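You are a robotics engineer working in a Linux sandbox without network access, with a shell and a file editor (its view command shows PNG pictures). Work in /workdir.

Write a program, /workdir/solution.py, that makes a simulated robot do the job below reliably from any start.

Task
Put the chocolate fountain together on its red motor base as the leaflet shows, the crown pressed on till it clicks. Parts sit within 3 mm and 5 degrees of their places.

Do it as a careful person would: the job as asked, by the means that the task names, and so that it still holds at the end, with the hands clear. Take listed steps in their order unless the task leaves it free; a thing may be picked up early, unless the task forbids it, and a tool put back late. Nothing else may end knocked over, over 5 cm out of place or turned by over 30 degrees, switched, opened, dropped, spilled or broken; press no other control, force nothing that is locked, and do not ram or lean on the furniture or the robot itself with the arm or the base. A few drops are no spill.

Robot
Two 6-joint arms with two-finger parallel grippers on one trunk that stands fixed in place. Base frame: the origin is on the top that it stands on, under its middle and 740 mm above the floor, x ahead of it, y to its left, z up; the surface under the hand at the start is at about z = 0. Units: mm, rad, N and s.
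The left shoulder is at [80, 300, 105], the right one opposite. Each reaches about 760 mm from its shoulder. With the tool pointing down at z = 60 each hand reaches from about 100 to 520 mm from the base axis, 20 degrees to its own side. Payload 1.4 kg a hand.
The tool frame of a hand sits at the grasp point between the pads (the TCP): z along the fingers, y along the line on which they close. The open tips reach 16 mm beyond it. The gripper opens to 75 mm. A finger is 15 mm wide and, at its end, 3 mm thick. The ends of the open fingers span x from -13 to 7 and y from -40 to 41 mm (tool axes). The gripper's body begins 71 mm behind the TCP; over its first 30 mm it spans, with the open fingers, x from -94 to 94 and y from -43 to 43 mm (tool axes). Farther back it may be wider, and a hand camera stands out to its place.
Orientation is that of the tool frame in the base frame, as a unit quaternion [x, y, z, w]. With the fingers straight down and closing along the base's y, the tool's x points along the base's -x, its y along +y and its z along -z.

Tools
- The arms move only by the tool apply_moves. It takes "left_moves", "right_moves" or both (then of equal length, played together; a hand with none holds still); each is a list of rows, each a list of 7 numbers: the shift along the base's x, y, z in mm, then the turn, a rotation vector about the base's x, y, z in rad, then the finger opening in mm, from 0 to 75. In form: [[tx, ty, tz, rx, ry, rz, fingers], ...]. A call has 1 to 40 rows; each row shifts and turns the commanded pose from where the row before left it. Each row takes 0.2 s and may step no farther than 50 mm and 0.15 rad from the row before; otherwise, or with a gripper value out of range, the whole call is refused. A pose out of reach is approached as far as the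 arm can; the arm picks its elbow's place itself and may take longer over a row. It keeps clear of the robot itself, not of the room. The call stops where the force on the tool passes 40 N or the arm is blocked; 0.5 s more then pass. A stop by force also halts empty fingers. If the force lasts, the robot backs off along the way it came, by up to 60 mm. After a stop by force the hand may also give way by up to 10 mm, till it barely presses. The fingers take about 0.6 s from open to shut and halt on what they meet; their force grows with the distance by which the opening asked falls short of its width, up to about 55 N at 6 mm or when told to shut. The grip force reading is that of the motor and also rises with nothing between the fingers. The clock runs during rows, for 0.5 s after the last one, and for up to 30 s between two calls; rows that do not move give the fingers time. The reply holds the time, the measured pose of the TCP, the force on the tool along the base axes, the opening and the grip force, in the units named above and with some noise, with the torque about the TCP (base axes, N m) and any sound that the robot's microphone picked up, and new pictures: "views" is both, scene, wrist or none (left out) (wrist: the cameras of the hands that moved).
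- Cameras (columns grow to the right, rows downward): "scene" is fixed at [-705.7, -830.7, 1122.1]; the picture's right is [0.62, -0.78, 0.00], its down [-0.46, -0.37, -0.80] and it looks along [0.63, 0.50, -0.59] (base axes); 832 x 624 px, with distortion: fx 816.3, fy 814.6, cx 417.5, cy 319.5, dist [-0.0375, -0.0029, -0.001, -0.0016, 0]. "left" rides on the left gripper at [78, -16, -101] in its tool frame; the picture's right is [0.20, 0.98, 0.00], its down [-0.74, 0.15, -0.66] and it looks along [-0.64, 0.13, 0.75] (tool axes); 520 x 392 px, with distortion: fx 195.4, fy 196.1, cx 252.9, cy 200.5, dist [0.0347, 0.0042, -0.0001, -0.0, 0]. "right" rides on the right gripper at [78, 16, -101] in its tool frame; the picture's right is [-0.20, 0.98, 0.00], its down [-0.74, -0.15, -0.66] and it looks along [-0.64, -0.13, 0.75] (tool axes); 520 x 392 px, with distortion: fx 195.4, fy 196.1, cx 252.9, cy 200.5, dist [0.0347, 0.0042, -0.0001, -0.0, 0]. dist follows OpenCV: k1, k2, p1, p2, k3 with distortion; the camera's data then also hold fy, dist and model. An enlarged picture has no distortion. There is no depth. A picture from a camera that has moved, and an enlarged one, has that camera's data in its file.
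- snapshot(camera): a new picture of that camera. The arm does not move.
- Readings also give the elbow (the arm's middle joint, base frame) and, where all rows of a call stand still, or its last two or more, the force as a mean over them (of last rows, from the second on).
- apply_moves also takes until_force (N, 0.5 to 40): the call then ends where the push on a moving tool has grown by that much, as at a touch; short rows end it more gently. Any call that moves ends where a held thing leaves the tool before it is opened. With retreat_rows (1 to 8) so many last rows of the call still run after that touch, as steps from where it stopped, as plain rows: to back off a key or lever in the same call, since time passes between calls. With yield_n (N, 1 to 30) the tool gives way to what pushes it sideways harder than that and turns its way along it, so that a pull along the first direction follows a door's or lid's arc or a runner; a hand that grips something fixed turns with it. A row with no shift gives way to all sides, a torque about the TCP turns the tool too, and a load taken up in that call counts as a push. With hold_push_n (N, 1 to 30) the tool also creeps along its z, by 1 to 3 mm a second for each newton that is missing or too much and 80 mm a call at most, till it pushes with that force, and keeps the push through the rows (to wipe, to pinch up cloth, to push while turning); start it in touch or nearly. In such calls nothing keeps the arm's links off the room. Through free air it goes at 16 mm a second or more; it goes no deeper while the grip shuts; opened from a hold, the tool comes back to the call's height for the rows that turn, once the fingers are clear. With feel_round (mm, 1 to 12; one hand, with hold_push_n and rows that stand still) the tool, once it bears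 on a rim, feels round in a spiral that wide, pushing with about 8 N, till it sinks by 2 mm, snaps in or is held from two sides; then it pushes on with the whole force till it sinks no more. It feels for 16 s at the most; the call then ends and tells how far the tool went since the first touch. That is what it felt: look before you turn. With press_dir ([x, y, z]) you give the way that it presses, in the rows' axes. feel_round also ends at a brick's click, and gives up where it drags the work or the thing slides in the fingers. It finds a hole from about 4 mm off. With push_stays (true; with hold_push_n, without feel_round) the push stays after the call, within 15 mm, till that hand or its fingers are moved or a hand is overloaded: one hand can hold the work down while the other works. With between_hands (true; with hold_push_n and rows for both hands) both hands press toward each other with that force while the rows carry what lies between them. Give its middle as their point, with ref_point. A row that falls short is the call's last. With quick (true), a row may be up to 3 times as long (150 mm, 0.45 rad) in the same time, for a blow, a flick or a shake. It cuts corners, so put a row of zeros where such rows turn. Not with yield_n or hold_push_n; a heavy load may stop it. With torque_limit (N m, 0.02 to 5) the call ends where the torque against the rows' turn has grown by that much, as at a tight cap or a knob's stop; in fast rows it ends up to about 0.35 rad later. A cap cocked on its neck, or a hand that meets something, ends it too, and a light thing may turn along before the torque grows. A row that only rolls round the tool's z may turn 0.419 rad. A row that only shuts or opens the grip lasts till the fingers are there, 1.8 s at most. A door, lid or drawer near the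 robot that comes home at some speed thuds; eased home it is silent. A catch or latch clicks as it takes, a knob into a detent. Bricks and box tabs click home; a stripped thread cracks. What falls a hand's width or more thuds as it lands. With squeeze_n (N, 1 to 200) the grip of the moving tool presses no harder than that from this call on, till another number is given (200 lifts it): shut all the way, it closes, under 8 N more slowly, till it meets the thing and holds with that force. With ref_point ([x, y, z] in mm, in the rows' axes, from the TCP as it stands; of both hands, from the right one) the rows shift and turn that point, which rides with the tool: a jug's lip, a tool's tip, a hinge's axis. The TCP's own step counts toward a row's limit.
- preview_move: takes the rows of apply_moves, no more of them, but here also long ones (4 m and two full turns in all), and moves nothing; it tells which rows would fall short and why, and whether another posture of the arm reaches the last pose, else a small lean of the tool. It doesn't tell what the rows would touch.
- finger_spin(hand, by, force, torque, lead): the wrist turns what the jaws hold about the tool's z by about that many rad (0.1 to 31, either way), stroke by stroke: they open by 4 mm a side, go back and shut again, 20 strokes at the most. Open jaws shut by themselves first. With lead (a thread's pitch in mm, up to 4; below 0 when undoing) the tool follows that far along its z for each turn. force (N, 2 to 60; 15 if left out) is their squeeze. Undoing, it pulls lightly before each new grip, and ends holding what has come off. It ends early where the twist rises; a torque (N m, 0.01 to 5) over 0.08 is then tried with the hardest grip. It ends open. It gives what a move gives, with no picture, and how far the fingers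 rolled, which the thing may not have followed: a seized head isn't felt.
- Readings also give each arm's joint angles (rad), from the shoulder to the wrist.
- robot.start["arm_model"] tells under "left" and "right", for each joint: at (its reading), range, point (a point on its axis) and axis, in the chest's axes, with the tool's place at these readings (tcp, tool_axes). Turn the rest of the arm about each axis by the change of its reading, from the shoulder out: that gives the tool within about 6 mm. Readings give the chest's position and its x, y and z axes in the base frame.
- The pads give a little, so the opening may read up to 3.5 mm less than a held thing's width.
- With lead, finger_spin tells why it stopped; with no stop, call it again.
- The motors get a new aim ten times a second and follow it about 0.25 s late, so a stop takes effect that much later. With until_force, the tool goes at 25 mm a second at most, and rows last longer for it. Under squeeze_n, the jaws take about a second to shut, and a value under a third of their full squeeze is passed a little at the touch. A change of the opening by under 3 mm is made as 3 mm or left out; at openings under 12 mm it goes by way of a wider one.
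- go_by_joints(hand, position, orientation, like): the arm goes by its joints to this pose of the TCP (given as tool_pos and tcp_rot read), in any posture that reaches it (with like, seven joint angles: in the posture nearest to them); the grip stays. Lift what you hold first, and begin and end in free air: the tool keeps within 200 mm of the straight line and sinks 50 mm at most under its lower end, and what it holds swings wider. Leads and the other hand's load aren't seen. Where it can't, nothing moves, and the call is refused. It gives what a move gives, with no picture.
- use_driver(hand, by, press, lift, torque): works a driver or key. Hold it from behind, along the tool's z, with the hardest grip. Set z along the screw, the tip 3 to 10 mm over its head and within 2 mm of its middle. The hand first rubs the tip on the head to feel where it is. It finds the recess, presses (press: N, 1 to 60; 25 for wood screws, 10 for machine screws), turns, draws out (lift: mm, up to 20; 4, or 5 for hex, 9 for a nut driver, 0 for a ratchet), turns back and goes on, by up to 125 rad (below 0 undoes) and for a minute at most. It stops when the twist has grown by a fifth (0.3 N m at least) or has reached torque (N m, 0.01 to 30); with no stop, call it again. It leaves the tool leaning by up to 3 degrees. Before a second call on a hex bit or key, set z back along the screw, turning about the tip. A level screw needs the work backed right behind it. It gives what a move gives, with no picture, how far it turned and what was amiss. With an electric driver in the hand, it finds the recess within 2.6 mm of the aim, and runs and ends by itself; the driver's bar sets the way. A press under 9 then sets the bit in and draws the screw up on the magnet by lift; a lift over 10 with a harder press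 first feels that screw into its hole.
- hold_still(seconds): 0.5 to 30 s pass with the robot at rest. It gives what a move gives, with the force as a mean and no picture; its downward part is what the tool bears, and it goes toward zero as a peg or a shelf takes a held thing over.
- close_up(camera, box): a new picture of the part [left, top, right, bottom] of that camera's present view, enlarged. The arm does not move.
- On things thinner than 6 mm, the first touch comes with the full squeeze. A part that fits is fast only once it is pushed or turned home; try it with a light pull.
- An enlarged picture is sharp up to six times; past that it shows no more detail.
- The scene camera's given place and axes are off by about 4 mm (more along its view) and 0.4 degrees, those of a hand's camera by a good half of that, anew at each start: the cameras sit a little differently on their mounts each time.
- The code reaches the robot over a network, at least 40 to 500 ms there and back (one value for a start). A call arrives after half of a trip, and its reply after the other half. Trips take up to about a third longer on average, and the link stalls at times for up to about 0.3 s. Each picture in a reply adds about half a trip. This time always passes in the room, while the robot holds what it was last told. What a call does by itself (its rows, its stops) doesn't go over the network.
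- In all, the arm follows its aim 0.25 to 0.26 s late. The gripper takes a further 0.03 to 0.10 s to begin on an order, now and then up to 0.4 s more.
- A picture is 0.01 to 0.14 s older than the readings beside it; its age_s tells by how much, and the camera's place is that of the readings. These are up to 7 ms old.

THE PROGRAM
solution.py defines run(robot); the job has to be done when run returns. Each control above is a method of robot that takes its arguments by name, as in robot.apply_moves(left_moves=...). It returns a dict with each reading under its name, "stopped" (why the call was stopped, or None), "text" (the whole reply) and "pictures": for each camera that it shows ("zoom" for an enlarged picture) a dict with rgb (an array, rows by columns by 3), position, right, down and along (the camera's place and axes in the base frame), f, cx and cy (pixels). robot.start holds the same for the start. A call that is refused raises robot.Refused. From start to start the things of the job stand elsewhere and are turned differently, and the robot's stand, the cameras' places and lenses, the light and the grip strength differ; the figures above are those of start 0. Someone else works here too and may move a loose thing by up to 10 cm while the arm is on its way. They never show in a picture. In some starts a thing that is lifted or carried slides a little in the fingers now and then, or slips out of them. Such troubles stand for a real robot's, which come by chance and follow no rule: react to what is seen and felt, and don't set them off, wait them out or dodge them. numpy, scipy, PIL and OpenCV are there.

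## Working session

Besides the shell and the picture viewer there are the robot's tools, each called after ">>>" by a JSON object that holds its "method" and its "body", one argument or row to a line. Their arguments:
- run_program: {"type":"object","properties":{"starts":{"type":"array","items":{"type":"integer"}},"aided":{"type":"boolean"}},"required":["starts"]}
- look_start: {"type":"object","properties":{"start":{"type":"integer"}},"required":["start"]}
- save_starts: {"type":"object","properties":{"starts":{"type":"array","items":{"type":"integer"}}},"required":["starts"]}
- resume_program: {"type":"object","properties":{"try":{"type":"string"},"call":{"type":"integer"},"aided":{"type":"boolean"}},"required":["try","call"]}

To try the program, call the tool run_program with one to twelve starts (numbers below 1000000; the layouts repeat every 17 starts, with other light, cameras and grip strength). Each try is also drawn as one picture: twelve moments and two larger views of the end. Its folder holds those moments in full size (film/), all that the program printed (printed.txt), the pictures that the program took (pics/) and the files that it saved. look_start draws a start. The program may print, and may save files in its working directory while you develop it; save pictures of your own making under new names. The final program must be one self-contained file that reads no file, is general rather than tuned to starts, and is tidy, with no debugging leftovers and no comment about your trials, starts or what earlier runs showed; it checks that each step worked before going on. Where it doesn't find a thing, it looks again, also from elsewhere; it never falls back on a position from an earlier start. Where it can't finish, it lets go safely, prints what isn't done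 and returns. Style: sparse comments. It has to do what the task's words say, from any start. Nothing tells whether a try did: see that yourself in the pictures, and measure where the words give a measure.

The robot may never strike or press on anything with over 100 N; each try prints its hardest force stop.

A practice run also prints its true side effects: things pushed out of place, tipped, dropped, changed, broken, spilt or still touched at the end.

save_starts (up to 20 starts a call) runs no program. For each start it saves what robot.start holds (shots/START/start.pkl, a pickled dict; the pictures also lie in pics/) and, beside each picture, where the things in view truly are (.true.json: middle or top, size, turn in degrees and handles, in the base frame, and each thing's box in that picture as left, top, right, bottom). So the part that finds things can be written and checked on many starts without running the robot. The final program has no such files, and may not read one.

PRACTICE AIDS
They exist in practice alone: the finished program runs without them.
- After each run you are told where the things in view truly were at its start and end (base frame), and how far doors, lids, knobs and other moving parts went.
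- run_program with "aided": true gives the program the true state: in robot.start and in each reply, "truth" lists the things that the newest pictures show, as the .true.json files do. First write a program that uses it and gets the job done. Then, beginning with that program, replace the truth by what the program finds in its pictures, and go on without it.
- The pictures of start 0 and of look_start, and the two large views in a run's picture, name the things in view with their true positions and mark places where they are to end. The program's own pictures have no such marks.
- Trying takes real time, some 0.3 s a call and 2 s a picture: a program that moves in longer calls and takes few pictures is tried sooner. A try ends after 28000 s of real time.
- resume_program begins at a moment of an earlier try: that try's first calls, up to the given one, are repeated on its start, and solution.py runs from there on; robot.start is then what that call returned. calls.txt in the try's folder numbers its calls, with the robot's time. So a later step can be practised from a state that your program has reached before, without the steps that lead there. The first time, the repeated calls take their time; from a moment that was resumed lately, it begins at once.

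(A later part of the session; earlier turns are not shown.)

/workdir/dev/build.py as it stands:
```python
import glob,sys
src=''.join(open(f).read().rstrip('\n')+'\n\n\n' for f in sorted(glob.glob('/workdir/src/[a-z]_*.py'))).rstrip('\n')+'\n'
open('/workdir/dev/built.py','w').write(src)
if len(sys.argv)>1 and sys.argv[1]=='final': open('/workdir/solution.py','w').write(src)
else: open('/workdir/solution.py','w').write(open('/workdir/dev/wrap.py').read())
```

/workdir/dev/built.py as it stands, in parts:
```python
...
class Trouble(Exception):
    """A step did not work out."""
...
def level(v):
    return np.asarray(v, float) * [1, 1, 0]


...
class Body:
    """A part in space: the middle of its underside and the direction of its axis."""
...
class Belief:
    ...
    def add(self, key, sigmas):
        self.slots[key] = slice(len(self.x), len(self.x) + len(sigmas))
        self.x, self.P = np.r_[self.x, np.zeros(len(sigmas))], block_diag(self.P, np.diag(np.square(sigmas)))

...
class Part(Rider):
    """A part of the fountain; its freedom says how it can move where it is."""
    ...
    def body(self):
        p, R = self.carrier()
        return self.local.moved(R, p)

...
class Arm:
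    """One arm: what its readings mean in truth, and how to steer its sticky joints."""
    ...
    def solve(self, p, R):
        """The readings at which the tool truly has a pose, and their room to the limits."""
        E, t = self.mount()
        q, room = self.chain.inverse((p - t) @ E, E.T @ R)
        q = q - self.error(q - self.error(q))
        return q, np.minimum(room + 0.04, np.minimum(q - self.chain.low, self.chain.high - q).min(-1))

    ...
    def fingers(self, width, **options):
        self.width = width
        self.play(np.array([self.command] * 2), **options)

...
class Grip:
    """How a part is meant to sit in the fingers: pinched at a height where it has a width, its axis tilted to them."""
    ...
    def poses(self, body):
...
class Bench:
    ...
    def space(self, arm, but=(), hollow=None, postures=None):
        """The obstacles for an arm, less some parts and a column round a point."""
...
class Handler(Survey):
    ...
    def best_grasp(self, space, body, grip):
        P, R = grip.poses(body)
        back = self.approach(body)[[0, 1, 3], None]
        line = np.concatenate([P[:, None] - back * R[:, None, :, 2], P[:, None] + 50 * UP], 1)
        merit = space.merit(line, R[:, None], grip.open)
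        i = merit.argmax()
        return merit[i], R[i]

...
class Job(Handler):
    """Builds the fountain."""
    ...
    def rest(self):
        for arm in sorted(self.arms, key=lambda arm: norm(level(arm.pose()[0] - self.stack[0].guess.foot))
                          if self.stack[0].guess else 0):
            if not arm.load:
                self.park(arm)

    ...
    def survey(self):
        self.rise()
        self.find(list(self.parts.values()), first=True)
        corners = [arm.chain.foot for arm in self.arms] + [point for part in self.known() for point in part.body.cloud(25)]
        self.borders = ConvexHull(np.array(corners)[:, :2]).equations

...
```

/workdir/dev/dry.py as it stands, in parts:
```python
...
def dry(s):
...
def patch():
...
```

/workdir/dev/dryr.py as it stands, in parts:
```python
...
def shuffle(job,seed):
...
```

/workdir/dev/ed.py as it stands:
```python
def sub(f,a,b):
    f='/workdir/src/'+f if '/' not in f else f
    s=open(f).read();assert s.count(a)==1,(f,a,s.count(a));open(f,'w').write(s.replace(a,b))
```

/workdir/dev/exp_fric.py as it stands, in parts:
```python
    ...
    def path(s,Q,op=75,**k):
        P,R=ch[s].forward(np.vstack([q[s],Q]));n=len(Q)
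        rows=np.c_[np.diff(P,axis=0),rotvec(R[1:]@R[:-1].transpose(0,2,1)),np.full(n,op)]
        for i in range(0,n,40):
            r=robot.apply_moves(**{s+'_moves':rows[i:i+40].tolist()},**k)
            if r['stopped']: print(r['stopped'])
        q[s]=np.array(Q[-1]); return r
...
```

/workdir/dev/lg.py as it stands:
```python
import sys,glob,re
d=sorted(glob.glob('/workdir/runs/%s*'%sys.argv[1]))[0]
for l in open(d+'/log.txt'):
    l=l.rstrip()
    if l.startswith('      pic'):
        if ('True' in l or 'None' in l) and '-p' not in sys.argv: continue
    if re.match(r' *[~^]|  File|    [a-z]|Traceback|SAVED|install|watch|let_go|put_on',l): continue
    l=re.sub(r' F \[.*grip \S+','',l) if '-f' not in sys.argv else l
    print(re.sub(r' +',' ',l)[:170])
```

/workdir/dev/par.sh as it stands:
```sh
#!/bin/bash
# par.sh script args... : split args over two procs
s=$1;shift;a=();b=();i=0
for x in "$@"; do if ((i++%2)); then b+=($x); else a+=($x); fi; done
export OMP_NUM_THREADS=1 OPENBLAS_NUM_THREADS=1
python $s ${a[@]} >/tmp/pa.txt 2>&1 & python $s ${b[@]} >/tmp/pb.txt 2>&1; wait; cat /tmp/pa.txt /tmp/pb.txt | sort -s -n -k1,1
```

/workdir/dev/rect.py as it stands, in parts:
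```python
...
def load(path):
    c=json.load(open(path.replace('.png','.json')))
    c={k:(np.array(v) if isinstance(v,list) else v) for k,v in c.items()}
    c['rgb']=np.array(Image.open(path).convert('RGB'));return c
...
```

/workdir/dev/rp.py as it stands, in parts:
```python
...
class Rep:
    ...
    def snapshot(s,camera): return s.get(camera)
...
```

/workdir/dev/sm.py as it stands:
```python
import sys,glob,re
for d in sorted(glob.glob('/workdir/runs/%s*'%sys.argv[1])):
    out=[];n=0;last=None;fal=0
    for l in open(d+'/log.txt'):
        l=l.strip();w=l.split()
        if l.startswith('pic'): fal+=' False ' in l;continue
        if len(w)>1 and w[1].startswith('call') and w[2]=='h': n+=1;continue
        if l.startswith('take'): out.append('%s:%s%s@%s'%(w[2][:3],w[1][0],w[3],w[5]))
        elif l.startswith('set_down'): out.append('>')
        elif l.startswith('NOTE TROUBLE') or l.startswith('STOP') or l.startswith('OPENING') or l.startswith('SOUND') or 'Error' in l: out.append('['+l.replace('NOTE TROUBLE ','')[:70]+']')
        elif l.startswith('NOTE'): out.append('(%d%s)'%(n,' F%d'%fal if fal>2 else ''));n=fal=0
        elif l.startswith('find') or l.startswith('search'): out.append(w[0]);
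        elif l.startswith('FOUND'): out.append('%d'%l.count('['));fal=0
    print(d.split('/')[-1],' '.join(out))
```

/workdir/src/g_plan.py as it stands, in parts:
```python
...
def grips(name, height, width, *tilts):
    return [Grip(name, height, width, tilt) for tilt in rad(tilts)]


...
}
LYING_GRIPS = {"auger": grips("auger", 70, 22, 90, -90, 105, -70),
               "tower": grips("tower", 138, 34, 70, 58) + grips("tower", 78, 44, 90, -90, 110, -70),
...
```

```bash
cd /workdir/dev; cat > t3.py <<'EOF'
from dryr import *
patch()
for k in map(int,sys.argv[1:]):
    job=dry(17+k%17);shuffle(job,k);job.survey();job.rest()
    for n in list(STEPS)[:5]:
        job.parts[n].put(Body(n,STEPS[n].seat*UP),Part.SEATED,1.5,job.parts[STEPS[n].support])
    part=job.parts['auger'];b=part.body;arm=job.arms[0];sp=job.space(arm,[part])
    near=job.clutter[KDTree(level(job.clutter)).query(level(b.middle))[1]]
    print(k,b.middle,b.axis,'clutter',near,[ (h,t,round(m,2)) for h in (20,70,110,148) for t in (50,70,90,105,125,-50,-70,-90,-110,-130) if (m:=float(job.best_grasp(sp,b,Grip('auger',h,22 if h<140 else 12,rad(t)))[0]))>0])
    g=LYING_GRIPS['auger'][0]
    for g in LYING_GRIPS['auger'][:2]:
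        P,R=g.poses(b);q,room=arm.solve(P,R);print(k,'  room',room,'gap',sp.gap(q,g.open))
EOF
./par.sh t3.py 15 18 43
```

```text
15 [441.19 231.95  11.3 ] [ 0.08 -1.    0.  ] clutter [540. 230.   3.] [(20, 125, 0.08), (20, -70, 0.02), (20, -90, 0.56), (20, -110, 0.53), (20, -130, 0.1), (70, -110, 0.17), (70, -130, 0.28)]
15   room [ 0.49  0.19  0.64 -0.16  0.76] gap [-13.65  -2.04 -12.31  12.01 -29.26]
15   room [ 0.36  0.23  0.35 -0.1   0.34] gap [ 0.29 12.23 -6.28 12.01 -9.98]
18 [353.25 617.37  11.3 ] [-0.53 -0.85  0.  ] clutter [540. 510.   9.] [(20, -70, 0.74), (110, -90, 0.13), (148, -90, 0.08)]
18   room [-0.87 -0.78 -0.96 -0.68 -1.05] gap [19.37 17.02 17.02 12.01 12.01]
18   room [ 0.17  0.11  0.21 -0.04  0.24] gap [ 22.18  13.91  17.02 -13.64  12.01]
43 [458.95 303.32  11.3 ] [-0.01 -1.    0.  ] clutter [490. 300.   3.] [(20, 70, 0.3), (20, 90, 0.45), (20, 105, 0.4), (20, -50, 0.31), (20, -70, 0.45), (20, -90, 0.51), (20, -110, 0.48), (70, 70, 0.0), (110, 90, 0.01), (148, 70, 0.08), (148, 90, 0.14), (148, 105, 0.15), (148, 125, 0.13), (148, -70, 0.09), (148, -90, 0.16), (148, -110, 0.15)]
43   room [ 0.49  0.16  0.55 -0.22  0.55] gap [ -2.81  -9.55   1.38 -14.83   2.68]
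43   room [ 0.48  0.15  0.63 -0.24  0.65] gap [-0.71 -6.3   0.55 -9.43  1.99]
```

```bash
cd /workdir/dev; python - <<'EOF'
from ed import sub
sub('g_plan.py','''grips("auger", 70, 22, 90, -90, 105, -70),''','''grips("auger", 70, 22, 90, -90, 105, -70, -115) + grips("auger", 10, 22.7, 90, -90, -70, 110),''')
EOF
python build.py; time ./par.sh dryr.py 15 18 43 $(seq 48 74) | grep -v " ok$"
```

```text
real	5m30.787s
user	10m13.050s
sys	0m17.594s
```

```bash
cd /workdir/dev; python - <<'EOF'
import json
c=json.load(open('cfg_std.json'));c['exec']="LYING_GRIPS['auger']=LYING_GRIPS['auger'][5:]+LYING_GRIPS['auger'][:5]"
json.dump(c,open('cfg.json','w'))
EOF
cat cfg.json; cp -r ../src bak/src_047
```

```text
{"wrap": ["install", "take", "put_on", "set_down", "recover", "search", "find"], "exec": "LYING_GRIPS['auger']=LYING_GRIPS['auger'][5:]+LYING_GRIPS['auger'][:5]"}
```

>>> {"method": "run_program", "body": {
  "starts": [61,52,58,59,60,62,64,65],
  "aided": true
}}

```text
start 61: the program ran to its end; ended at 779 s after 509 calls; force stops 0; side effects: none; picture: runs/047_start61/film.png
truly, at the start (base frame, mm): fountain motor base middle [209.0, 227.0, 51.0], turned -77.0 degrees; fountain basin middle [243.0, 477.0, 19.0], turned -93.0 degrees; fountain tower middle [175.0, -124.0, 77.0], turned -3.0 degrees; large fountain tier middle [428.0, 160.0, 17.0], turned 7.0 degrees; medium fountain tier middle [292.0, -92.0, 17.0], turned 94.0 degrees; small fountain tier middle [478.0, -29.0, 17.0], turned 109.0 degrees; fountain auger middle [392.0, 364.0, 11.0], turned -2.0 degrees; fountain crown middle [438.0, -179.0, 10.0], turned 62.0 degrees; black filter foam middle [425.0, -285.0, 45.0], turned -90.0 degrees; blue filter foam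 middle [425.0, -375.0, 45.0], turned -90.0 degrees; filter grid middle [285.0, -311.0, 50.0], turned -90.0 degrees; filter grid middle [285.0, -266.0, 50.0], turned -90.0 degrees; filter impeller middle [285.0, -359.0, 27.0], turned -90.0 degrees; drip stand middle [285.0, -315.0, 13.0], turned -90.0 degrees; carbon cartridge middle [425.0, -460.0, 45.0], turned -90.0 degrees; chocolate fountain leaflet middle [636.0, 291.0, 133.0], turned -89.0 degrees
truly, at the end (base frame, mm): fountain basin middle [209.0, 228.0, 85.0], turned -143.0 degrees; large fountain tier middle [209.0, 226.0, 130.0], turned 40.0 degrees; medium fountain tier middle [208.0, 227.0, 162.0], turned 134.0 degrees; small fountain tier middle [208.0, 227.0, 192.0], turned 121.0 degrees; fountain auger middle [210.0, 227.0, 168.0], turned 96.0 degrees; fountain crown middle [209.0, 227.0, 224.0], turned 93.0 degrees; filter case middle [285.0, -540.0, 60.0], turned -90.0 degrees; filter impeller middle [285.0, -359.0, 27.0], turned -90.0 degrees; filter grid middle [285.0, -311.0, 50.0], turned -90.0 degrees; carbon cartridge middle [425.0, -460.0, 45.0], turned -90.0 degrees; filter grid middle [285.0, -266.0, 50.0], turned -90.0 degrees; blue filter foam middle [425.0, -375.0, 45.0], turned -90.0 degrees; drip stand middle [285.0, -315.0, 13.0], turned -90.0 degrees; black filter foam middle [425.0, -285.0, 45.0], turned -90.0 degrees; filter lid middle [425.0, -655.0, 28.0], turned -90.0 degrees; aquarium filter leaflet middle [631.0, -540.0, 133.0], turned -90.0 degrees
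DONE

start 52: the program ran to its end; ended at 796 s after 609 calls; force stops 0; side effects: none; picture: runs/047_start52/film.png
truly, at the start (base frame, mm): fountain motor base middle [306.0, 423.0, 51.0], turned -97.0 degrees; fountain basin middle [188.0, 643.0, 19.0], turned 29.0 degrees; fountain tower middle [466.0, 373.0, 77.0], turned 22.0 degrees; large fountain tier middle [359.0, 217.0, 17.0], turned -101.0 degrees; medium fountain tier middle [90.0, 121.0, 17.0], turned -155.0 degrees; small fountain tier middle [338.0, 84.0, 17.0], turned 72.0 degrees; fountain auger middle [387.0, 683.0, 11.0], turned -36.0 degrees; fountain crown middle [464.0, 252.0, 10.0], turned 89.0 degrees; carbon cartridge middle [425.0, -260.0, 45.0], turned -90.0 degrees; blue filter foam middle [425.0, -175.0, 45.0], turned -90.0 degrees; filter case middle [285.0, -340.0, 60.0], turned -90.0 degrees; filter lid middle [425.0, -455.0, 28.0], turned -90.0 degrees; filter impeller middle [285.0, -159.0, 27.0], turned -90.0 degrees; black filter foam middle [425.0, -85.0, 45.0], turned -90.0 degrees; filter grid middle [285.0, -111.0, 50.0], turned -90.0 degrees; aquarium filter leaflet middle [631.0, -340.0, 133.0], turned -90.0 degrees
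truly, at the end (base frame, mm): fountain motor base middle [306.0, 423.0, 51.0], turned -97.0 degrees; fountain basin middle [306.0, 424.0, 85.0], turned -10.0 degrees; fountain tower middle [307.0, 424.0, 146.0], turned -17.0 degrees; large fountain tier middle [306.0, 423.0, 130.0], turned -61.0 degrees; medium fountain tier middle [307.0, 425.0, 162.0], turned -103.0 degrees; small fountain tier middle [307.0, 425.0, 192.0], turned 129.0 degrees; fountain auger middle [306.0, 423.0, 168.0], turned 38.0 degrees; fountain crown middle [307.0, 424.0, 224.0], turned 119.0 degrees; filter lid middle [425.0, -455.0, 28.0], turned -90.0 degrees; blue filter foam middle [425.0, -175.0, 45.0], turned -90.0 degrees; filter grid middle [285.0, -111.0, 50.0], turned -90.0 degrees; aquarium filter leaflet middle [631.0, -340.0, 133.0], turned -90.0 degrees
DONE

start 58: the program ran to its end; ended at 676 s after 499 calls; force stops 0; side effects: none; picture: runs/047_start58/film.png
truly, at the start (base frame, mm): fountain motor base middle [320.0, -100.0, 51.0], turned -92.0 degrees; fountain basin middle [220.0, 108.0, 19.0], turned 25.0 degrees; fountain tower middle [302.0, -410.0, 77.0], turned -2.0 degrees; large fountain tier middle [377.0, -266.0, 17.0], turned 7.0 degrees; medium fountain tier middle [216.0, -299.0, 17.0], turned -5.0 degrees; small fountain tier middle [561.0, -336.0, 17.0], turned -58.0 degrees; fountain auger middle [455.0, 131.0, 11.0], turned 1.0 degrees; fountain crown middle [467.0, -135.0, 10.0], turned 13.0 degrees; filter grid middle [285.0, -566.0, 50.0], turned -90.0 degrees; black filter foam middle [425.0, -585.0, 45.0], turned -90.0 degrees; chocolate fountain leaflet middle [618.0, -23.0, 133.0], turned -87.0 degrees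; drip stand middle [285.0, -615.0, 13.0], turned -90.0 degrees; blue filter foam middle [425.0, -675.0, 45.0], turned -90.0 degrees
truly, at the end (base frame, mm): fountain motor base middle [320.0, -100.0, 51.0], turned -92.0 degrees; fountain basin middle [320.0, -100.0, 85.0], turned -15.0 degrees; fountain tower middle [320.0, -100.0, 146.0], turned 68.0 degrees; large fountain tier middle [321.0, -99.0, 130.0], turned -3.0 degrees; medium fountain tier middle [320.0, -100.0, 162.0], turned 15.0 degrees; small fountain tier middle [320.0, -99.0, 192.0], turned -18.0 degrees; fountain auger middle [319.0, -99.0, 168.0], turned -54.0 degrees; fountain crown middle [320.0, -100.0, 224.0], turned -27.0 degrees; filter grid middle [285.0, -566.0, 50.0], turned -90.0 degrees; filter grid middle [285.0, -611.0, 50.0], turned -90.0 degrees; drip stand middle [285.0, -615.0, 13.0], turned -90.0 degrees; black filter foam middle [425.0, -585.0, 45.0], turned -90.0 degrees; filter impeller middle [285.0, -659.0, 27.0], turned -90.0 degrees; blue filter foam middle [425.0, -675.0, 45.0], turned -90.0 degrees; carbon cartridge middle [425.0, -760.0, 45.0], turned -90.0 degrees
DONE

start 59: the program ran to its end; ended at 755 s after 503 calls; force stops 0; side effects: none; picture: runs/047_start59/film.png
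truly, at the start (base frame, mm): fountain motor base middle [379.0, 229.0, 51.0], turned -86.0 degrees; fountain basin middle [278.0, 442.0, 19.0], turned -151.0 degrees; fountain tower middle [206.0, 162.0, 77.0], turned 111.0 degrees; large fountain tier middle [181.0, 22.0, 17.0], turned -34.0 degrees; medium fountain tier middle [129.0, -151.0, 17.0], turned 90.0 degrees; small fountain tier middle [359.0, -43.0, 17.0], turned -21.0 degrees; fountain auger middle [448.0, 413.0, 11.0], turned -6.0 degrees; fountain crown middle [390.0, -187.0, 10.0], turned 118.0 degrees; black filter foam middle [425.0, -285.0, 45.0], turned -90.0 degrees; blue filter foam middle [425.0, -375.0, 45.0], turned -90.0 degrees; filter grid middle [285.0, -311.0, 50.0], turned -90.0 degrees; filter grid middle [285.0, -266.0, 50.0], turned -90.0 degrees; filter impeller middle [285.0, -359.0, 27.0], turned -90.0 degrees; drip stand middle [285.0, -315.0, 13.0], turned -90.0 degrees; carbon cartridge middle [425.0, -460.0, 45.0], turned -90.0 degrees; chocolate fountain leaflet middle [632.0, 166.0, 133.0], turned -89.0 degrees
truly, at the end (base frame, mm): fountain motor base middle [379.0, 229.0, 51.0], turned -86.0 degrees; fountain basin middle [379.0, 229.0, 85.0], turned 150.0 degrees; fountain tower middle [380.0, 229.0, 146.0], turned 111.0 degrees; large fountain tier middle [381.0, 229.0, 130.0], turned 2.0 degrees; medium fountain tier middle [380.0, 229.0, 162.0], turned 174.0 degrees; small fountain tier middle [380.0, 229.0, 192.0], turned 20.0 degrees; fountain auger middle [378.0, 230.0, 168.0], turned 8.0 degrees; fountain crown middle [380.0, 229.0, 224.0], turned 180.0 degrees; filter impeller middle [285.0, -359.0, 27.0], turned -90.0 degrees; filter grid middle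 [285.0, -311.0, 50.0], turned -90.0 degrees; filter case middle [285.0, -540.0, 60.0], turned -90.0 degrees; carbon cartridge middle [425.0, -460.0, 45.0], turned -90.0 degrees; filter grid middle [285.0, -266.0, 50.0], turned -90.0 degrees; blue filter foam middle [425.0, -375.0, 45.0], turned -90.0 degrees; drip stand middle [285.0, -315.0, 13.0], turned -90.0 degrees; black filter foam middle [425.0, -285.0, 45.0], turned -90.0 degrees
DONE

start 60: the program ran to its end; ended at 931 s after 576 calls; force stops 0; side effects: none; picture: runs/047_start60/film.png
truly, at the start (base frame, mm): fountain motor base middle [289.0, 127.0, 51.0], turned 166.0 degrees; fountain basin middle [249.0, 360.0, 19.0], turned 79.0 degrees; fountain tower middle [121.0, 86.0, 77.0], turned 8.0 degrees; large fountain tier middle [140.0, -55.0, 17.0], turned 100.0 degrees; medium fountain tier middle [198.0, -225.0, 17.0], turned 111.0 degrees; small fountain tier middle [348.0, -170.0, 17.0], turned -166.0 degrees; fountain auger middle [413.0, 319.0, 11.0], turned -4.0 degrees; fountain crown middle [372.0, -308.0, 10.0], turned -169.0 degrees; black filter foam middle [375.0, -385.0, 45.0], turned -90.0 degrees; filter grid middle [235.0, -366.0, 50.0], turned -90.0 degrees; blue filter foam middle [375.0, -475.0, 45.0], turned -90.0 degrees; filter grid middle [235.0, -411.0, 50.0], turned -90.0 degrees; drip stand middle [235.0, -415.0, 13.0], turned -90.0 degrees; chocolate fountain leaflet middle [567.0, 121.0, 133.0], turned -92.0 degrees; carbon cartridge middle [375.0, -560.0, 45.0], turned -90.0 degrees; aquarium filter leaflet middle [581.0, -640.0, 133.0], turned -90.0 degrees
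truly, at the end (base frame, mm): fountain motor base middle [289.0, 127.0, 51.0], turned 166.0 degrees; fountain basin middle [290.0, 127.0, 85.0], turned -1.0 degrees; fountain tower middle [289.0, 128.0, 146.0], turned -12.0 degrees; large fountain tier middle [290.0, 128.0, 130.0], turned 168.0 degrees; medium fountain tier middle [290.0, 128.0, 162.0], turned 155.0 degrees; small fountain tier middle [289.0, 127.0, 192.0], turned -137.0 degrees; fountain auger middle [289.0, 128.0, 168.0], turned -21.0 degrees; fountain crown middle [289.0, 128.0, 224.0], turned -71.0 degrees; blue filter foam middle [375.0, -475.0, 45.0], turned -90.0 degrees; black filter foam middle [375.0, -385.0, 45.0], turned -90.0 degrees; carbon cartridge middle [375.0, -560.0, 45.0], turned -90.0 degrees; filter case middle [235.0, -640.0, 60.0], turned -90.0 degrees; filter lid middle [375.0, -755.0, 28.0], turned -90.0 degrees; aquarium filter leaflet middle [581.0, -640.0, 133.0], turned -90.0 degrees
DONE

start 62: the program ran to its end; ended at 855 s after 565 calls; force stops 0; side effects: none; picture: runs/047_start62/film.png
truly, at the start (base frame, mm): fountain motor base middle [229.0, 237.0, 51.0], turned -37.0 degrees; fountain basin middle [157.0, 478.0, 19.0], turned -122.0 degrees; fountain tower middle [417.0, 96.0, 77.0], turned -101.0 degrees; large fountain tier middle [249.0, 49.0, 17.0], turned -93.0 degrees; medium fountain tier middle [436.0, -14.0, 17.0], turned 64.0 degrees; small fountain tier middle [561.0, -205.0, 17.0], turned 123.0 degrees; fountain auger middle [374.0, 497.0, 11.0], turned 20.0 degrees; fountain crown middle [407.0, 190.0, 10.0], turned -117.0 degrees; black filter foam middle [425.0, -285.0, 45.0], turned -90.0 degrees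; blue filter foam middle [425.0, -375.0, 45.0], turned -90.0 degrees; filter grid middle [285.0, -311.0, 50.0], turned -90.0 degrees; filter grid middle [285.0, -266.0, 50.0], turned -90.0 degrees; filter impeller middle [285.0, -359.0, 27.0], turned -90.0 degrees; drip stand middle [285.0, -315.0, 13.0], turned -90.0 degrees; carbon cartridge middle [425.0, -460.0, 45.0], turned -90.0 degrees; chocolate fountain leaflet middle [633.0, 234.0, 133.0], turned -89.0 degrees
truly, at the end (base frame, mm): fountain motor base middle [229.0, 237.0, 51.0], turned -37.0 degrees; fountain basin middle [228.0, 237.0, 85.0], turned 148.0 degrees; fountain tower middle [228.0, 237.0, 146.0], turned -80.0 degrees; large fountain tier middle [228.0, 237.0, 130.0], turned -78.0 degrees; medium fountain tier middle [228.0, 238.0, 162.0], turned 84.0 degrees; small fountain tier middle [228.0, 237.0, 192.0], turned -179.0 degrees; fountain auger middle [229.0, 237.0, 168.0], turned 87.0 degrees; fountain crown middle [228.0, 237.0, 224.0], turned 172.0 degrees; filter case middle [285.0, -540.0, 60.0], turned -90.0 degrees; filter impeller middle [285.0, -359.0, 27.0], turned -90.0 degrees; filter grid middle [285.0, -311.0, 50.0], turned -90.0 degrees; carbon cartridge middle [425.0, -460.0, 45.0], turned -90.0 degrees; filter grid middle [285.0, -266.0, 50.0], turned -90.0 degrees; blue filter foam middle [425.0, -375.0, 45.0], turned -90.0 degrees; drip stand middle [285.0, -315.0, 13.0], turned -90.0 degrees; black filter foam middle [425.0, -285.0, 45.0], turned -90.0 degrees
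DONE

start 64: the program ran to its end; ended at 950 s after 578 calls; force stops 0; side effects: none; picture: runs/047_start64/film.png
truly, at the start (base frame, mm): fountain motor base middle [327.0, -187.0, 51.0], turned -89.0 degrees; fountain basin middle [221.0, 128.0, 19.0], turned 169.0 degrees; fountain tower middle [202.0, -37.0, 77.0], turned 54.0 degrees; large fountain tier middle [60.0, -134.0, 17.0], turned -8.0 degrees; medium fountain tier middle [219.0, -345.0, 17.0], turned -177.0 degrees; small fountain tier middle [398.0, -359.0, 17.0], turned -19.0 degrees; fountain auger middle [393.0, 111.0, 11.0], turned -4.0 degrees; fountain crown middle [291.0, -469.0, 10.0], turned -148.0 degrees; black filter foam middle [325.0, -535.0, 45.0], turned -90.0 degrees; chocolate fountain leaflet middle [533.0, -55.0, 133.0], turned -90.0 degrees; filter grid middle [185.0, -516.0, 50.0], turned -90.0 degrees; blue filter foam middle [325.0, -625.0, 45.0], turned -90.0 degrees; filter grid middle [185.0, -561.0, 50.0], turned -90.0 degrees; drip stand middle [185.0, -565.0, 13.0], turned -90.0 degrees; filter impeller middle [185.0, -609.0, 27.0], turned -90.0 degrees; carbon cartridge middle [325.0, -710.0, 45.0], turned -90.0 degrees
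truly, at the end (base frame, mm): fountain motor base middle [327.0, -187.0, 51.0], turned -89.0 degrees; fountain basin middle [327.0, -188.0, 85.0], turned 127.0 degrees; fountain tower middle [327.0, -188.0, 146.0], turned 13.0 degrees; large fountain tier middle [327.0, -188.0, 130.0], turned -17.0 degrees; medium fountain tier middle [326.0, -188.0, 162.0], turned -100.0 degrees; small fountain tier middle [327.0, -188.0, 192.0], turned -41.0 degrees; fountain auger middle [327.0, -188.0, 168.0], turned -52.0 degrees; fountain crown middle [327.0, -188.0, 224.0], turned -58.0 degrees; filter grid middle [185.0, -516.0, 50.0], turned -90.0 degrees; black filter foam middle [325.0, -535.0, 45.0], turned -90.0 degrees; filter grid middle [185.0, -561.0, 50.0], turned -90.0 degrees; blue filter foam middle [325.0, -625.0, 45.0], turned -90.0 degrees; drip stand middle [185.0, -565.0, 13.0], turned -90.0 degrees; filter impeller middle [185.0, -609.0, 27.0], turned -90.0 degrees; carbon cartridge middle [325.0, -710.0, 45.0], turned -90.0 degrees
DONE

start 65: the program ran to its end; ended at 790 s after 545 calls; force stops 0; side effects: none; picture: runs/047_start65/film.png
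truly, at the start (base frame, mm): fountain motor base middle [239.0, 235.0, 51.0], turned -157.0 degrees; fountain basin middle [196.0, 520.0, 19.0], turned -5.0 degrees; fountain tower middle [455.0, 302.0, 77.0], turned -162.0 degrees; large fountain tier middle [182.0, 18.0, 17.0], turned -27.0 degrees; medium fountain tier middle [431.0, 54.0, 17.0], turned -161.0 degrees; small fountain tier middle [384.0, -72.0, 17.0], turned -80.0 degrees; fountain auger middle [360.0, 516.0, 11.0], turned 3.0 degrees; fountain crown middle [502.0, -72.0, 10.0], turned -101.0 degrees; black filter foam middle [425.0, -285.0, 45.0], turned -90.0 degrees; blue filter foam middle [425.0, -375.0, 45.0], turned -90.0 degrees; filter grid middle [285.0, -311.0, 50.0], turned -90.0 degrees; filter grid middle [285.0, -266.0, 50.0], turned -90.0 degrees; filter impeller middle [285.0, -359.0, 27.0], turned -90.0 degrees; drip stand middle [285.0, -315.0, 13.0], turned -90.0 degrees; carbon cartridge middle [425.0, -460.0, 45.0], turned -90.0 degrees; chocolate fountain leaflet middle [625.0, 193.0, 133.0], turned -90.0 degrees
truly, at the end (base frame, mm): fountain motor base middle [239.0, 235.0, 51.0], turned -157.0 degrees; fountain basin middle [239.0, 235.0, 85.0], turned -65.0 degrees; fountain tower middle [238.0, 235.0, 146.0], turned -133.0 degrees; large fountain tier middle [239.0, 234.0, 130.0], turned 24.0 degrees; medium fountain tier middle [239.0, 236.0, 162.0], turned -160.0 degrees; small fountain tier middle [238.0, 236.0, 192.0], turned -50.0 degrees; fountain auger middle [239.0, 235.0, 168.0], turned 87.0 degrees; fountain crown middle [238.0, 235.0, 224.0], turned -80.0 degrees; filter case middle [285.0, -540.0, 60.0], turned -90.0 degrees; filter impeller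 middle [285.0, -359.0, 27.0], turned -90.0 degrees; filter grid middle [285.0, -311.0, 50.0], turned -90.0 degrees; carbon cartridge middle [425.0, -460.0, 45.0], turned -90.0 degrees; blue filter foam middle [425.0, -375.0, 45.0], turned -90.0 degrees; drip stand middle [285.0, -315.0, 13.0], turned -90.0 degrees; black filter foam middle [425.0, -285.0, 45.0], turned -90.0 degrees; filter lid middle [425.0, -655.0, 28.0], turned -90.0 degrees
DONE
```

```bash
cd /workdir; cp dev/cfg_std.json dev/cfg.json; python dev/sm.py 047
```

```text
047_start52 find 8 bas:l30@21 (17) tow:l42@109 (17) lar:l48@201 (15) med:l35@280 (9) sma:l42@341 [STOP 354 stopped in row 5 (left hand): the held thing left the tool; t] [OPENING 354 38.9 10.5] [the small slipped in the fingers call 354] search (1) find sma:l42@367 (8) aug:l-70@429 > aug:l80@465 (11) cro:l42@539 [SOUND 597 snap] (14)
047_start58 find 8 bas:r30@21 (6) tow:r42@76 (6) lar:r48@123 (11) med:l48@185 (8) sma:r42@247 (8) aug:l90@304 (14) cro:r35@382 > cro:r42@411 [SOUND 489 snap] (20)
047_start59 find 8 bas:l30@22 (6) tow:r58@71 (8) lar:l48@128 (13) med:l42@201 (11) sma:l42@263 (14) aug:l-70@339 > aug:l80@369 (11) cro:l42@442 [SOUND 493 snap] (13)
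047_start60 find 8 bas:l30@22 (5) tow:r42@68 (22) lar:l48@178 (13) med:l42@248 (8) sma:l42@309 [STOP 323 stopped in row 11 (left hand): the held thing left the tool; ] [SOUND 323 thud] [OPENING 323 38.6 9.9] [the small slipped in the fingers call 323] search (1) find sma:l42@342 (6) aug:l90@401 > aug:l90@430 (12) cro:r48@506 [SOUND 565 snap] (14)
047_start61 find 8 bas:l20@21 (7) tow:l42@76 (7) lar:r54@133 (11) med:l42@200 (10) sma:l42@265 (7) aug:l-70@319 > aug:r80@348 (17) cro:l42@440 [SOUND 497 snap] (14)
047_start62 find 8 bas:l20@21 (7) tow:r50@78 (7) lar:l44@130 (15) med:l42@208 (8) sma:r35@263 > sma:l42@292 (11) aug:l-70@359 > aug:r90@391 (11) cro:l42@464 [SOUND 555 snap] (24)
047_start64 find 8 bas:r30@21 (7) tow:r42@80 (11) lar:l20@143 > lar:r48@172 (11) med:r6@238 > med:r42@268 (8) sma:r42@319 [the small is not where it should be call 324] search find sma:r42@328 (5) aug:l90@377 (21) cro:r48@482 > cro:r42@511 [SOUND 566 snap] (14)
047_start65 find 8 bas:l20@21 (7) tow:l42@78 (10) lar:l48@149 (11) med:l42@217 (8) sma:l42@279 (6) aug:l-70@327 > aug:r90@359 (15) cro:l42@446 [SOUND 534 snap] (23)
```

```bash
cd /workdir; for f in runs/0[2-4]*/log.txt; do grep -H "TROUBLE" $f | sed 's/runs.//;s/.log.txt:NOTE TROUBLE//;s/ call.*//' | uniq; done | awk '{k=$1; $1=""; a[k]=a[k] ";" $0} END {for (k in a) print k a[k]}' | sort | sed 's/the //g;s/is not where it should be/LOST/g;s/slipped in fingers/SLIP/g' | cut -c1-170
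```

```text
035_start3; basin does not sit right; basin is nowhere to be seen
036_start0; auger does not sit right
036_start10; tower does not sit right; small is not where it was expected; base is not where it was expected
036_start1; tower is not where it was expected
036_start3; tower is not where it was expected
038_start11; medium SLIP; small LOST; auger LOST; crown SLIP; crown would not go on; no hand can both take crown and put it on
038_start12; auger would not go on
038_start13; large SLIP
038_start14; small SLIP
038_start15; auger would not go on; crown LOST
038_start6; large SLIP; large LOST
038_start9; auger would not go on; left arm was stopped: stopped in row 6 (left hand): arm was blocked; commanded pose is now measured one; left arm was stopped: stopped 
041_start11; small SLIP; auger would not go on its pin; auger LOST
041_start12; large SLIP; left arm was held up (stopped in row 1 (left hand): held thing left tool; commanded pose is now measured one); large LOST; large SLIP; crown SLIP
041_start9; crown LOST
044_start34; basin is nowhere to be seen
044_start35; tower would not go on
044_start41; tower went past fountain; tower LOST; no hand can get at tower
046_start34; crown LOST
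046_start38; basin LOST
046_start40; basin SLIP
046_start44; tower SLIP; auger would not go on
046_start50; small LOST
047_start52; small SLIP
047_start60; small SLIP
047_start64; small LOST
```

```bash
cd /workdir; sed -n 1,3p runs/047_start60/calls.txt | cut -c1-250; sed -n 318,324p runs/047_start60/calls.txt | cut -c1-200; python dev/lg.py 047_start60 | awk '/take right tower/,/NOTE tower/' | cut -c1-90; python dev/lg.py 047_start52 | awk '/take left basin/,/NOTE basin/' | cut -c1-90
```

```text
1 2.3 s apply_moves
2 4.7 s apply_moves
3 8.7 s apply_moves
318 519.5 s close_up
319 522.0 s apply_moves
320 523.3 s apply_moves
321 525.1 s apply_moves
322 525.3 s close_up
323 529.1 s apply_moves
324 530.2 s apply_moves
take right tower 42 call 68 t324
 tower call95 h 46.1 err [-0.5 -0.2] lean 0.3 -> 33.0 [113.0, 267.0] 0
 tower call96 h 20.7 err [-3. -0.5] lean 1.1 -> -33.0 [87.0, 241.0] 1
 tower call102 h 20.0 err [-3.3 -0.5] lean 1.2 -> 19.1 [87.0, 241.0] 1
 tower call106 h 19.1 err [-0.6 -1.3] lean 0.6 -> 19.1 [86.0, 240.0] 0
 tower call110 h 20.1 err [-1.9 -1.5] lean 0.5 -> 19.1 [87.0, 241.0] 0
 tower call114 h 19.9 err [-1.8 2. ] lean 0.5 -> 19.1 [87.0, 241.0] 0
 tower call118 h 20.3 err [-1.2 2.1] lean 0.3 -> 19.1 [87.0, 241.0] 0
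 tower call122 h 21.3 err [-0.4 0.9] lean 0.3 -> 19.1 [88.0, 243.0] 0
 tower call126 h 21.9 err [-1.1 0.8] lean 0.2 -> 19.1 [89.0, 243.0] 0
 tower call130 h 25.1 err [0.7 0.8] lean 0.4 -> 19.1 [92.0, 247.0] 1
 tower call134 h 22.9 err [0.6 0.4] lean 0.5 -> 19.1 [90.0, 244.0] 1
 tower call135 h 18.3 err [5. 1.] lean 1.3 -> -19.1 [86.0, 240.0] 0
 tower call139 h 21.4 err [-2.4 0.5] lean 1.1 -> 19.1 [88.0, 243.0] 1
 tower call143 h 17.3 err [-0.6 -0.7] lean 0.7 -> 19.1 [84.0, 239.0] 1
 tower call147 h 20.4 err [-0.6 -0.7] lean 0.1 -> 19.1 [87.0, 242.0] 0
 tower call151 h 22.5 err [-2.2 0.3] lean 0.1 -> 19.1 [89.0, 244.0] 0
 tower call155 h 25.1 err [-0.3 0.3] lean 0.4 -> 19.1 [92.0, 246.0] 1
 tower call159 h 23.8 err [0.1 0.3] lean 0.5 -> 19.1 [91.0, 245.0] 1
 tower call163 h 23.4 err [-0.9 0.3] lean 0.3 -> 19.1 [90.0, 245.0] 1
 tower call164 h 11.6 err [-0.8 1. ] lean 0.2 -> -19.1 [79.0, 233.0] 0
 tower call168 h 2.2 err [ 0.3 -0. ] lean 0.5 -> 0.0 [69.0, 223.0] 0
NOTE tower [1.09, 0.07, 0.02] call 176
take left basin 30 call 21 t195
 basin call46 h 113.6 err [-1.2 -1.5] lean 0.1 -> 101.0 [112.0, 149.0] 0
 basin call47 h 93.0 err [-3.2 -1.3] lean 0.2 -> -101.0 [91.0, 129.0] 0
 basin call53 h 92.6 err [-2.9 -1.3] lean 0.2 -> 88.0 [91.0, 129.0] 0
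 basin call57 h 89.2 err [-2.2 -0.1] lean 0.0 -> 88.0 [88.0, 125.0] 0
 basin call61 h 90.8 err [-2.8 -0.2] lean 0.2 -> 88.0 [89.0, 127.0] 0
 basin call65 h 91.6 err [ 0.3 -0.1] lean 0.4 -> 88.0 [89.0, 129.0] 1
 basin call66 h 89.4 err [ 4.4 -0.1] lean 1.2 -> -88.0 [86.0, 128.0] 1
 basin call70 h 88.6 err [-1.4 -0.1] lean 0.3 -> 88.0 [87.0, 125.0] 0
 basin call71 h 86.3 err [-0.4 0.1] lean 1.0 -> -88.0 [83.0, 124.0] 1
 basin call75 h 91.1 err [ 0.3 -0.2] lean 0.2 -> 88.0 [90.0, 128.0] 0
 basin call76 h 89.3 err [4.7 0.3] lean 1.2 -> -88.0 [86.0, 128.0] 1
 basin call80 h 94.4 err [ 0.1 -0.2] lean 0.5 -> 88.0 [92.0, 131.0] 1
 basin call84 h 93.0 err [0.2 1.4] lean 0.2 -> 88.0 [91.0, 130.0] 0
 basin call88 h 92.6 err [0.5 1.2] lean 0.3 -> 88.0 [91.0, 129.0] 0
 basin call92 h 91.0 err [-0.7 1.2] lean 0.1 -> 88.0 [89.0, 127.0] 0
 basin call93 h 83.3 err [-0.4 0.4] lean 0.2 -> -88.0 [81.0, 120.0] 0
 basin call97 h 68.2 err [-0. 1.1] lean 0.1 -> 0.0 [66.0, 105.0] 0
NOTE basin [1.03, -0.15, -0.15] call 105
```

```bash
cd /workdir/dev; cat > inject.py <<'EOF'
import built as B, numpy as np, devlog
R=np.random.default_rng();done=set();_follow=B.Arm.follow;_travel=B.Job.travel;S={'t':False}
def travel(self,arm,goal):
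    S['t']=True
    try: return _travel(self,arm,goal)
    finally: S['t']=False
def follow(self,path,free=True):
    l=self.load
    if S['t'] and l and l.name not in done and l.name in devlog.CFG.get('drop',B.STEPS):
        done.add(l.name);k=int(R.integers(1,devlog.CFG.get('rows',15)));_follow(self,path[:k],False)
        devlog.log('   STOP inject',l.name,l.body.foot.round())
        self.load=None;self.fingers(min(75,self.opening+12));self.fingers(0,squeeze_n=30);self.load=l;self.pinch=self.opening
        r=self.robot.snapshot(camera='scene');t=[t for t in r.get('truth') or [] if devlog.NAMES.get(t['name'])==l.name]
        devlog.log('   STOP landed',*[(x['centre'],x['tilt']) for x in t])
        raise B.Trouble('dropped')
    return _follow(self,path,free)
B.Arm.follow=follow;B.Job.travel=travel
EOF
python - <<'EOF'
import json
c=json.load(open('cfg_std.json'));c['exec']="import inject";c['attempts']=7
json.dump(c,open('cfg.json','w'))
EOF
```

```text
(no output)
```

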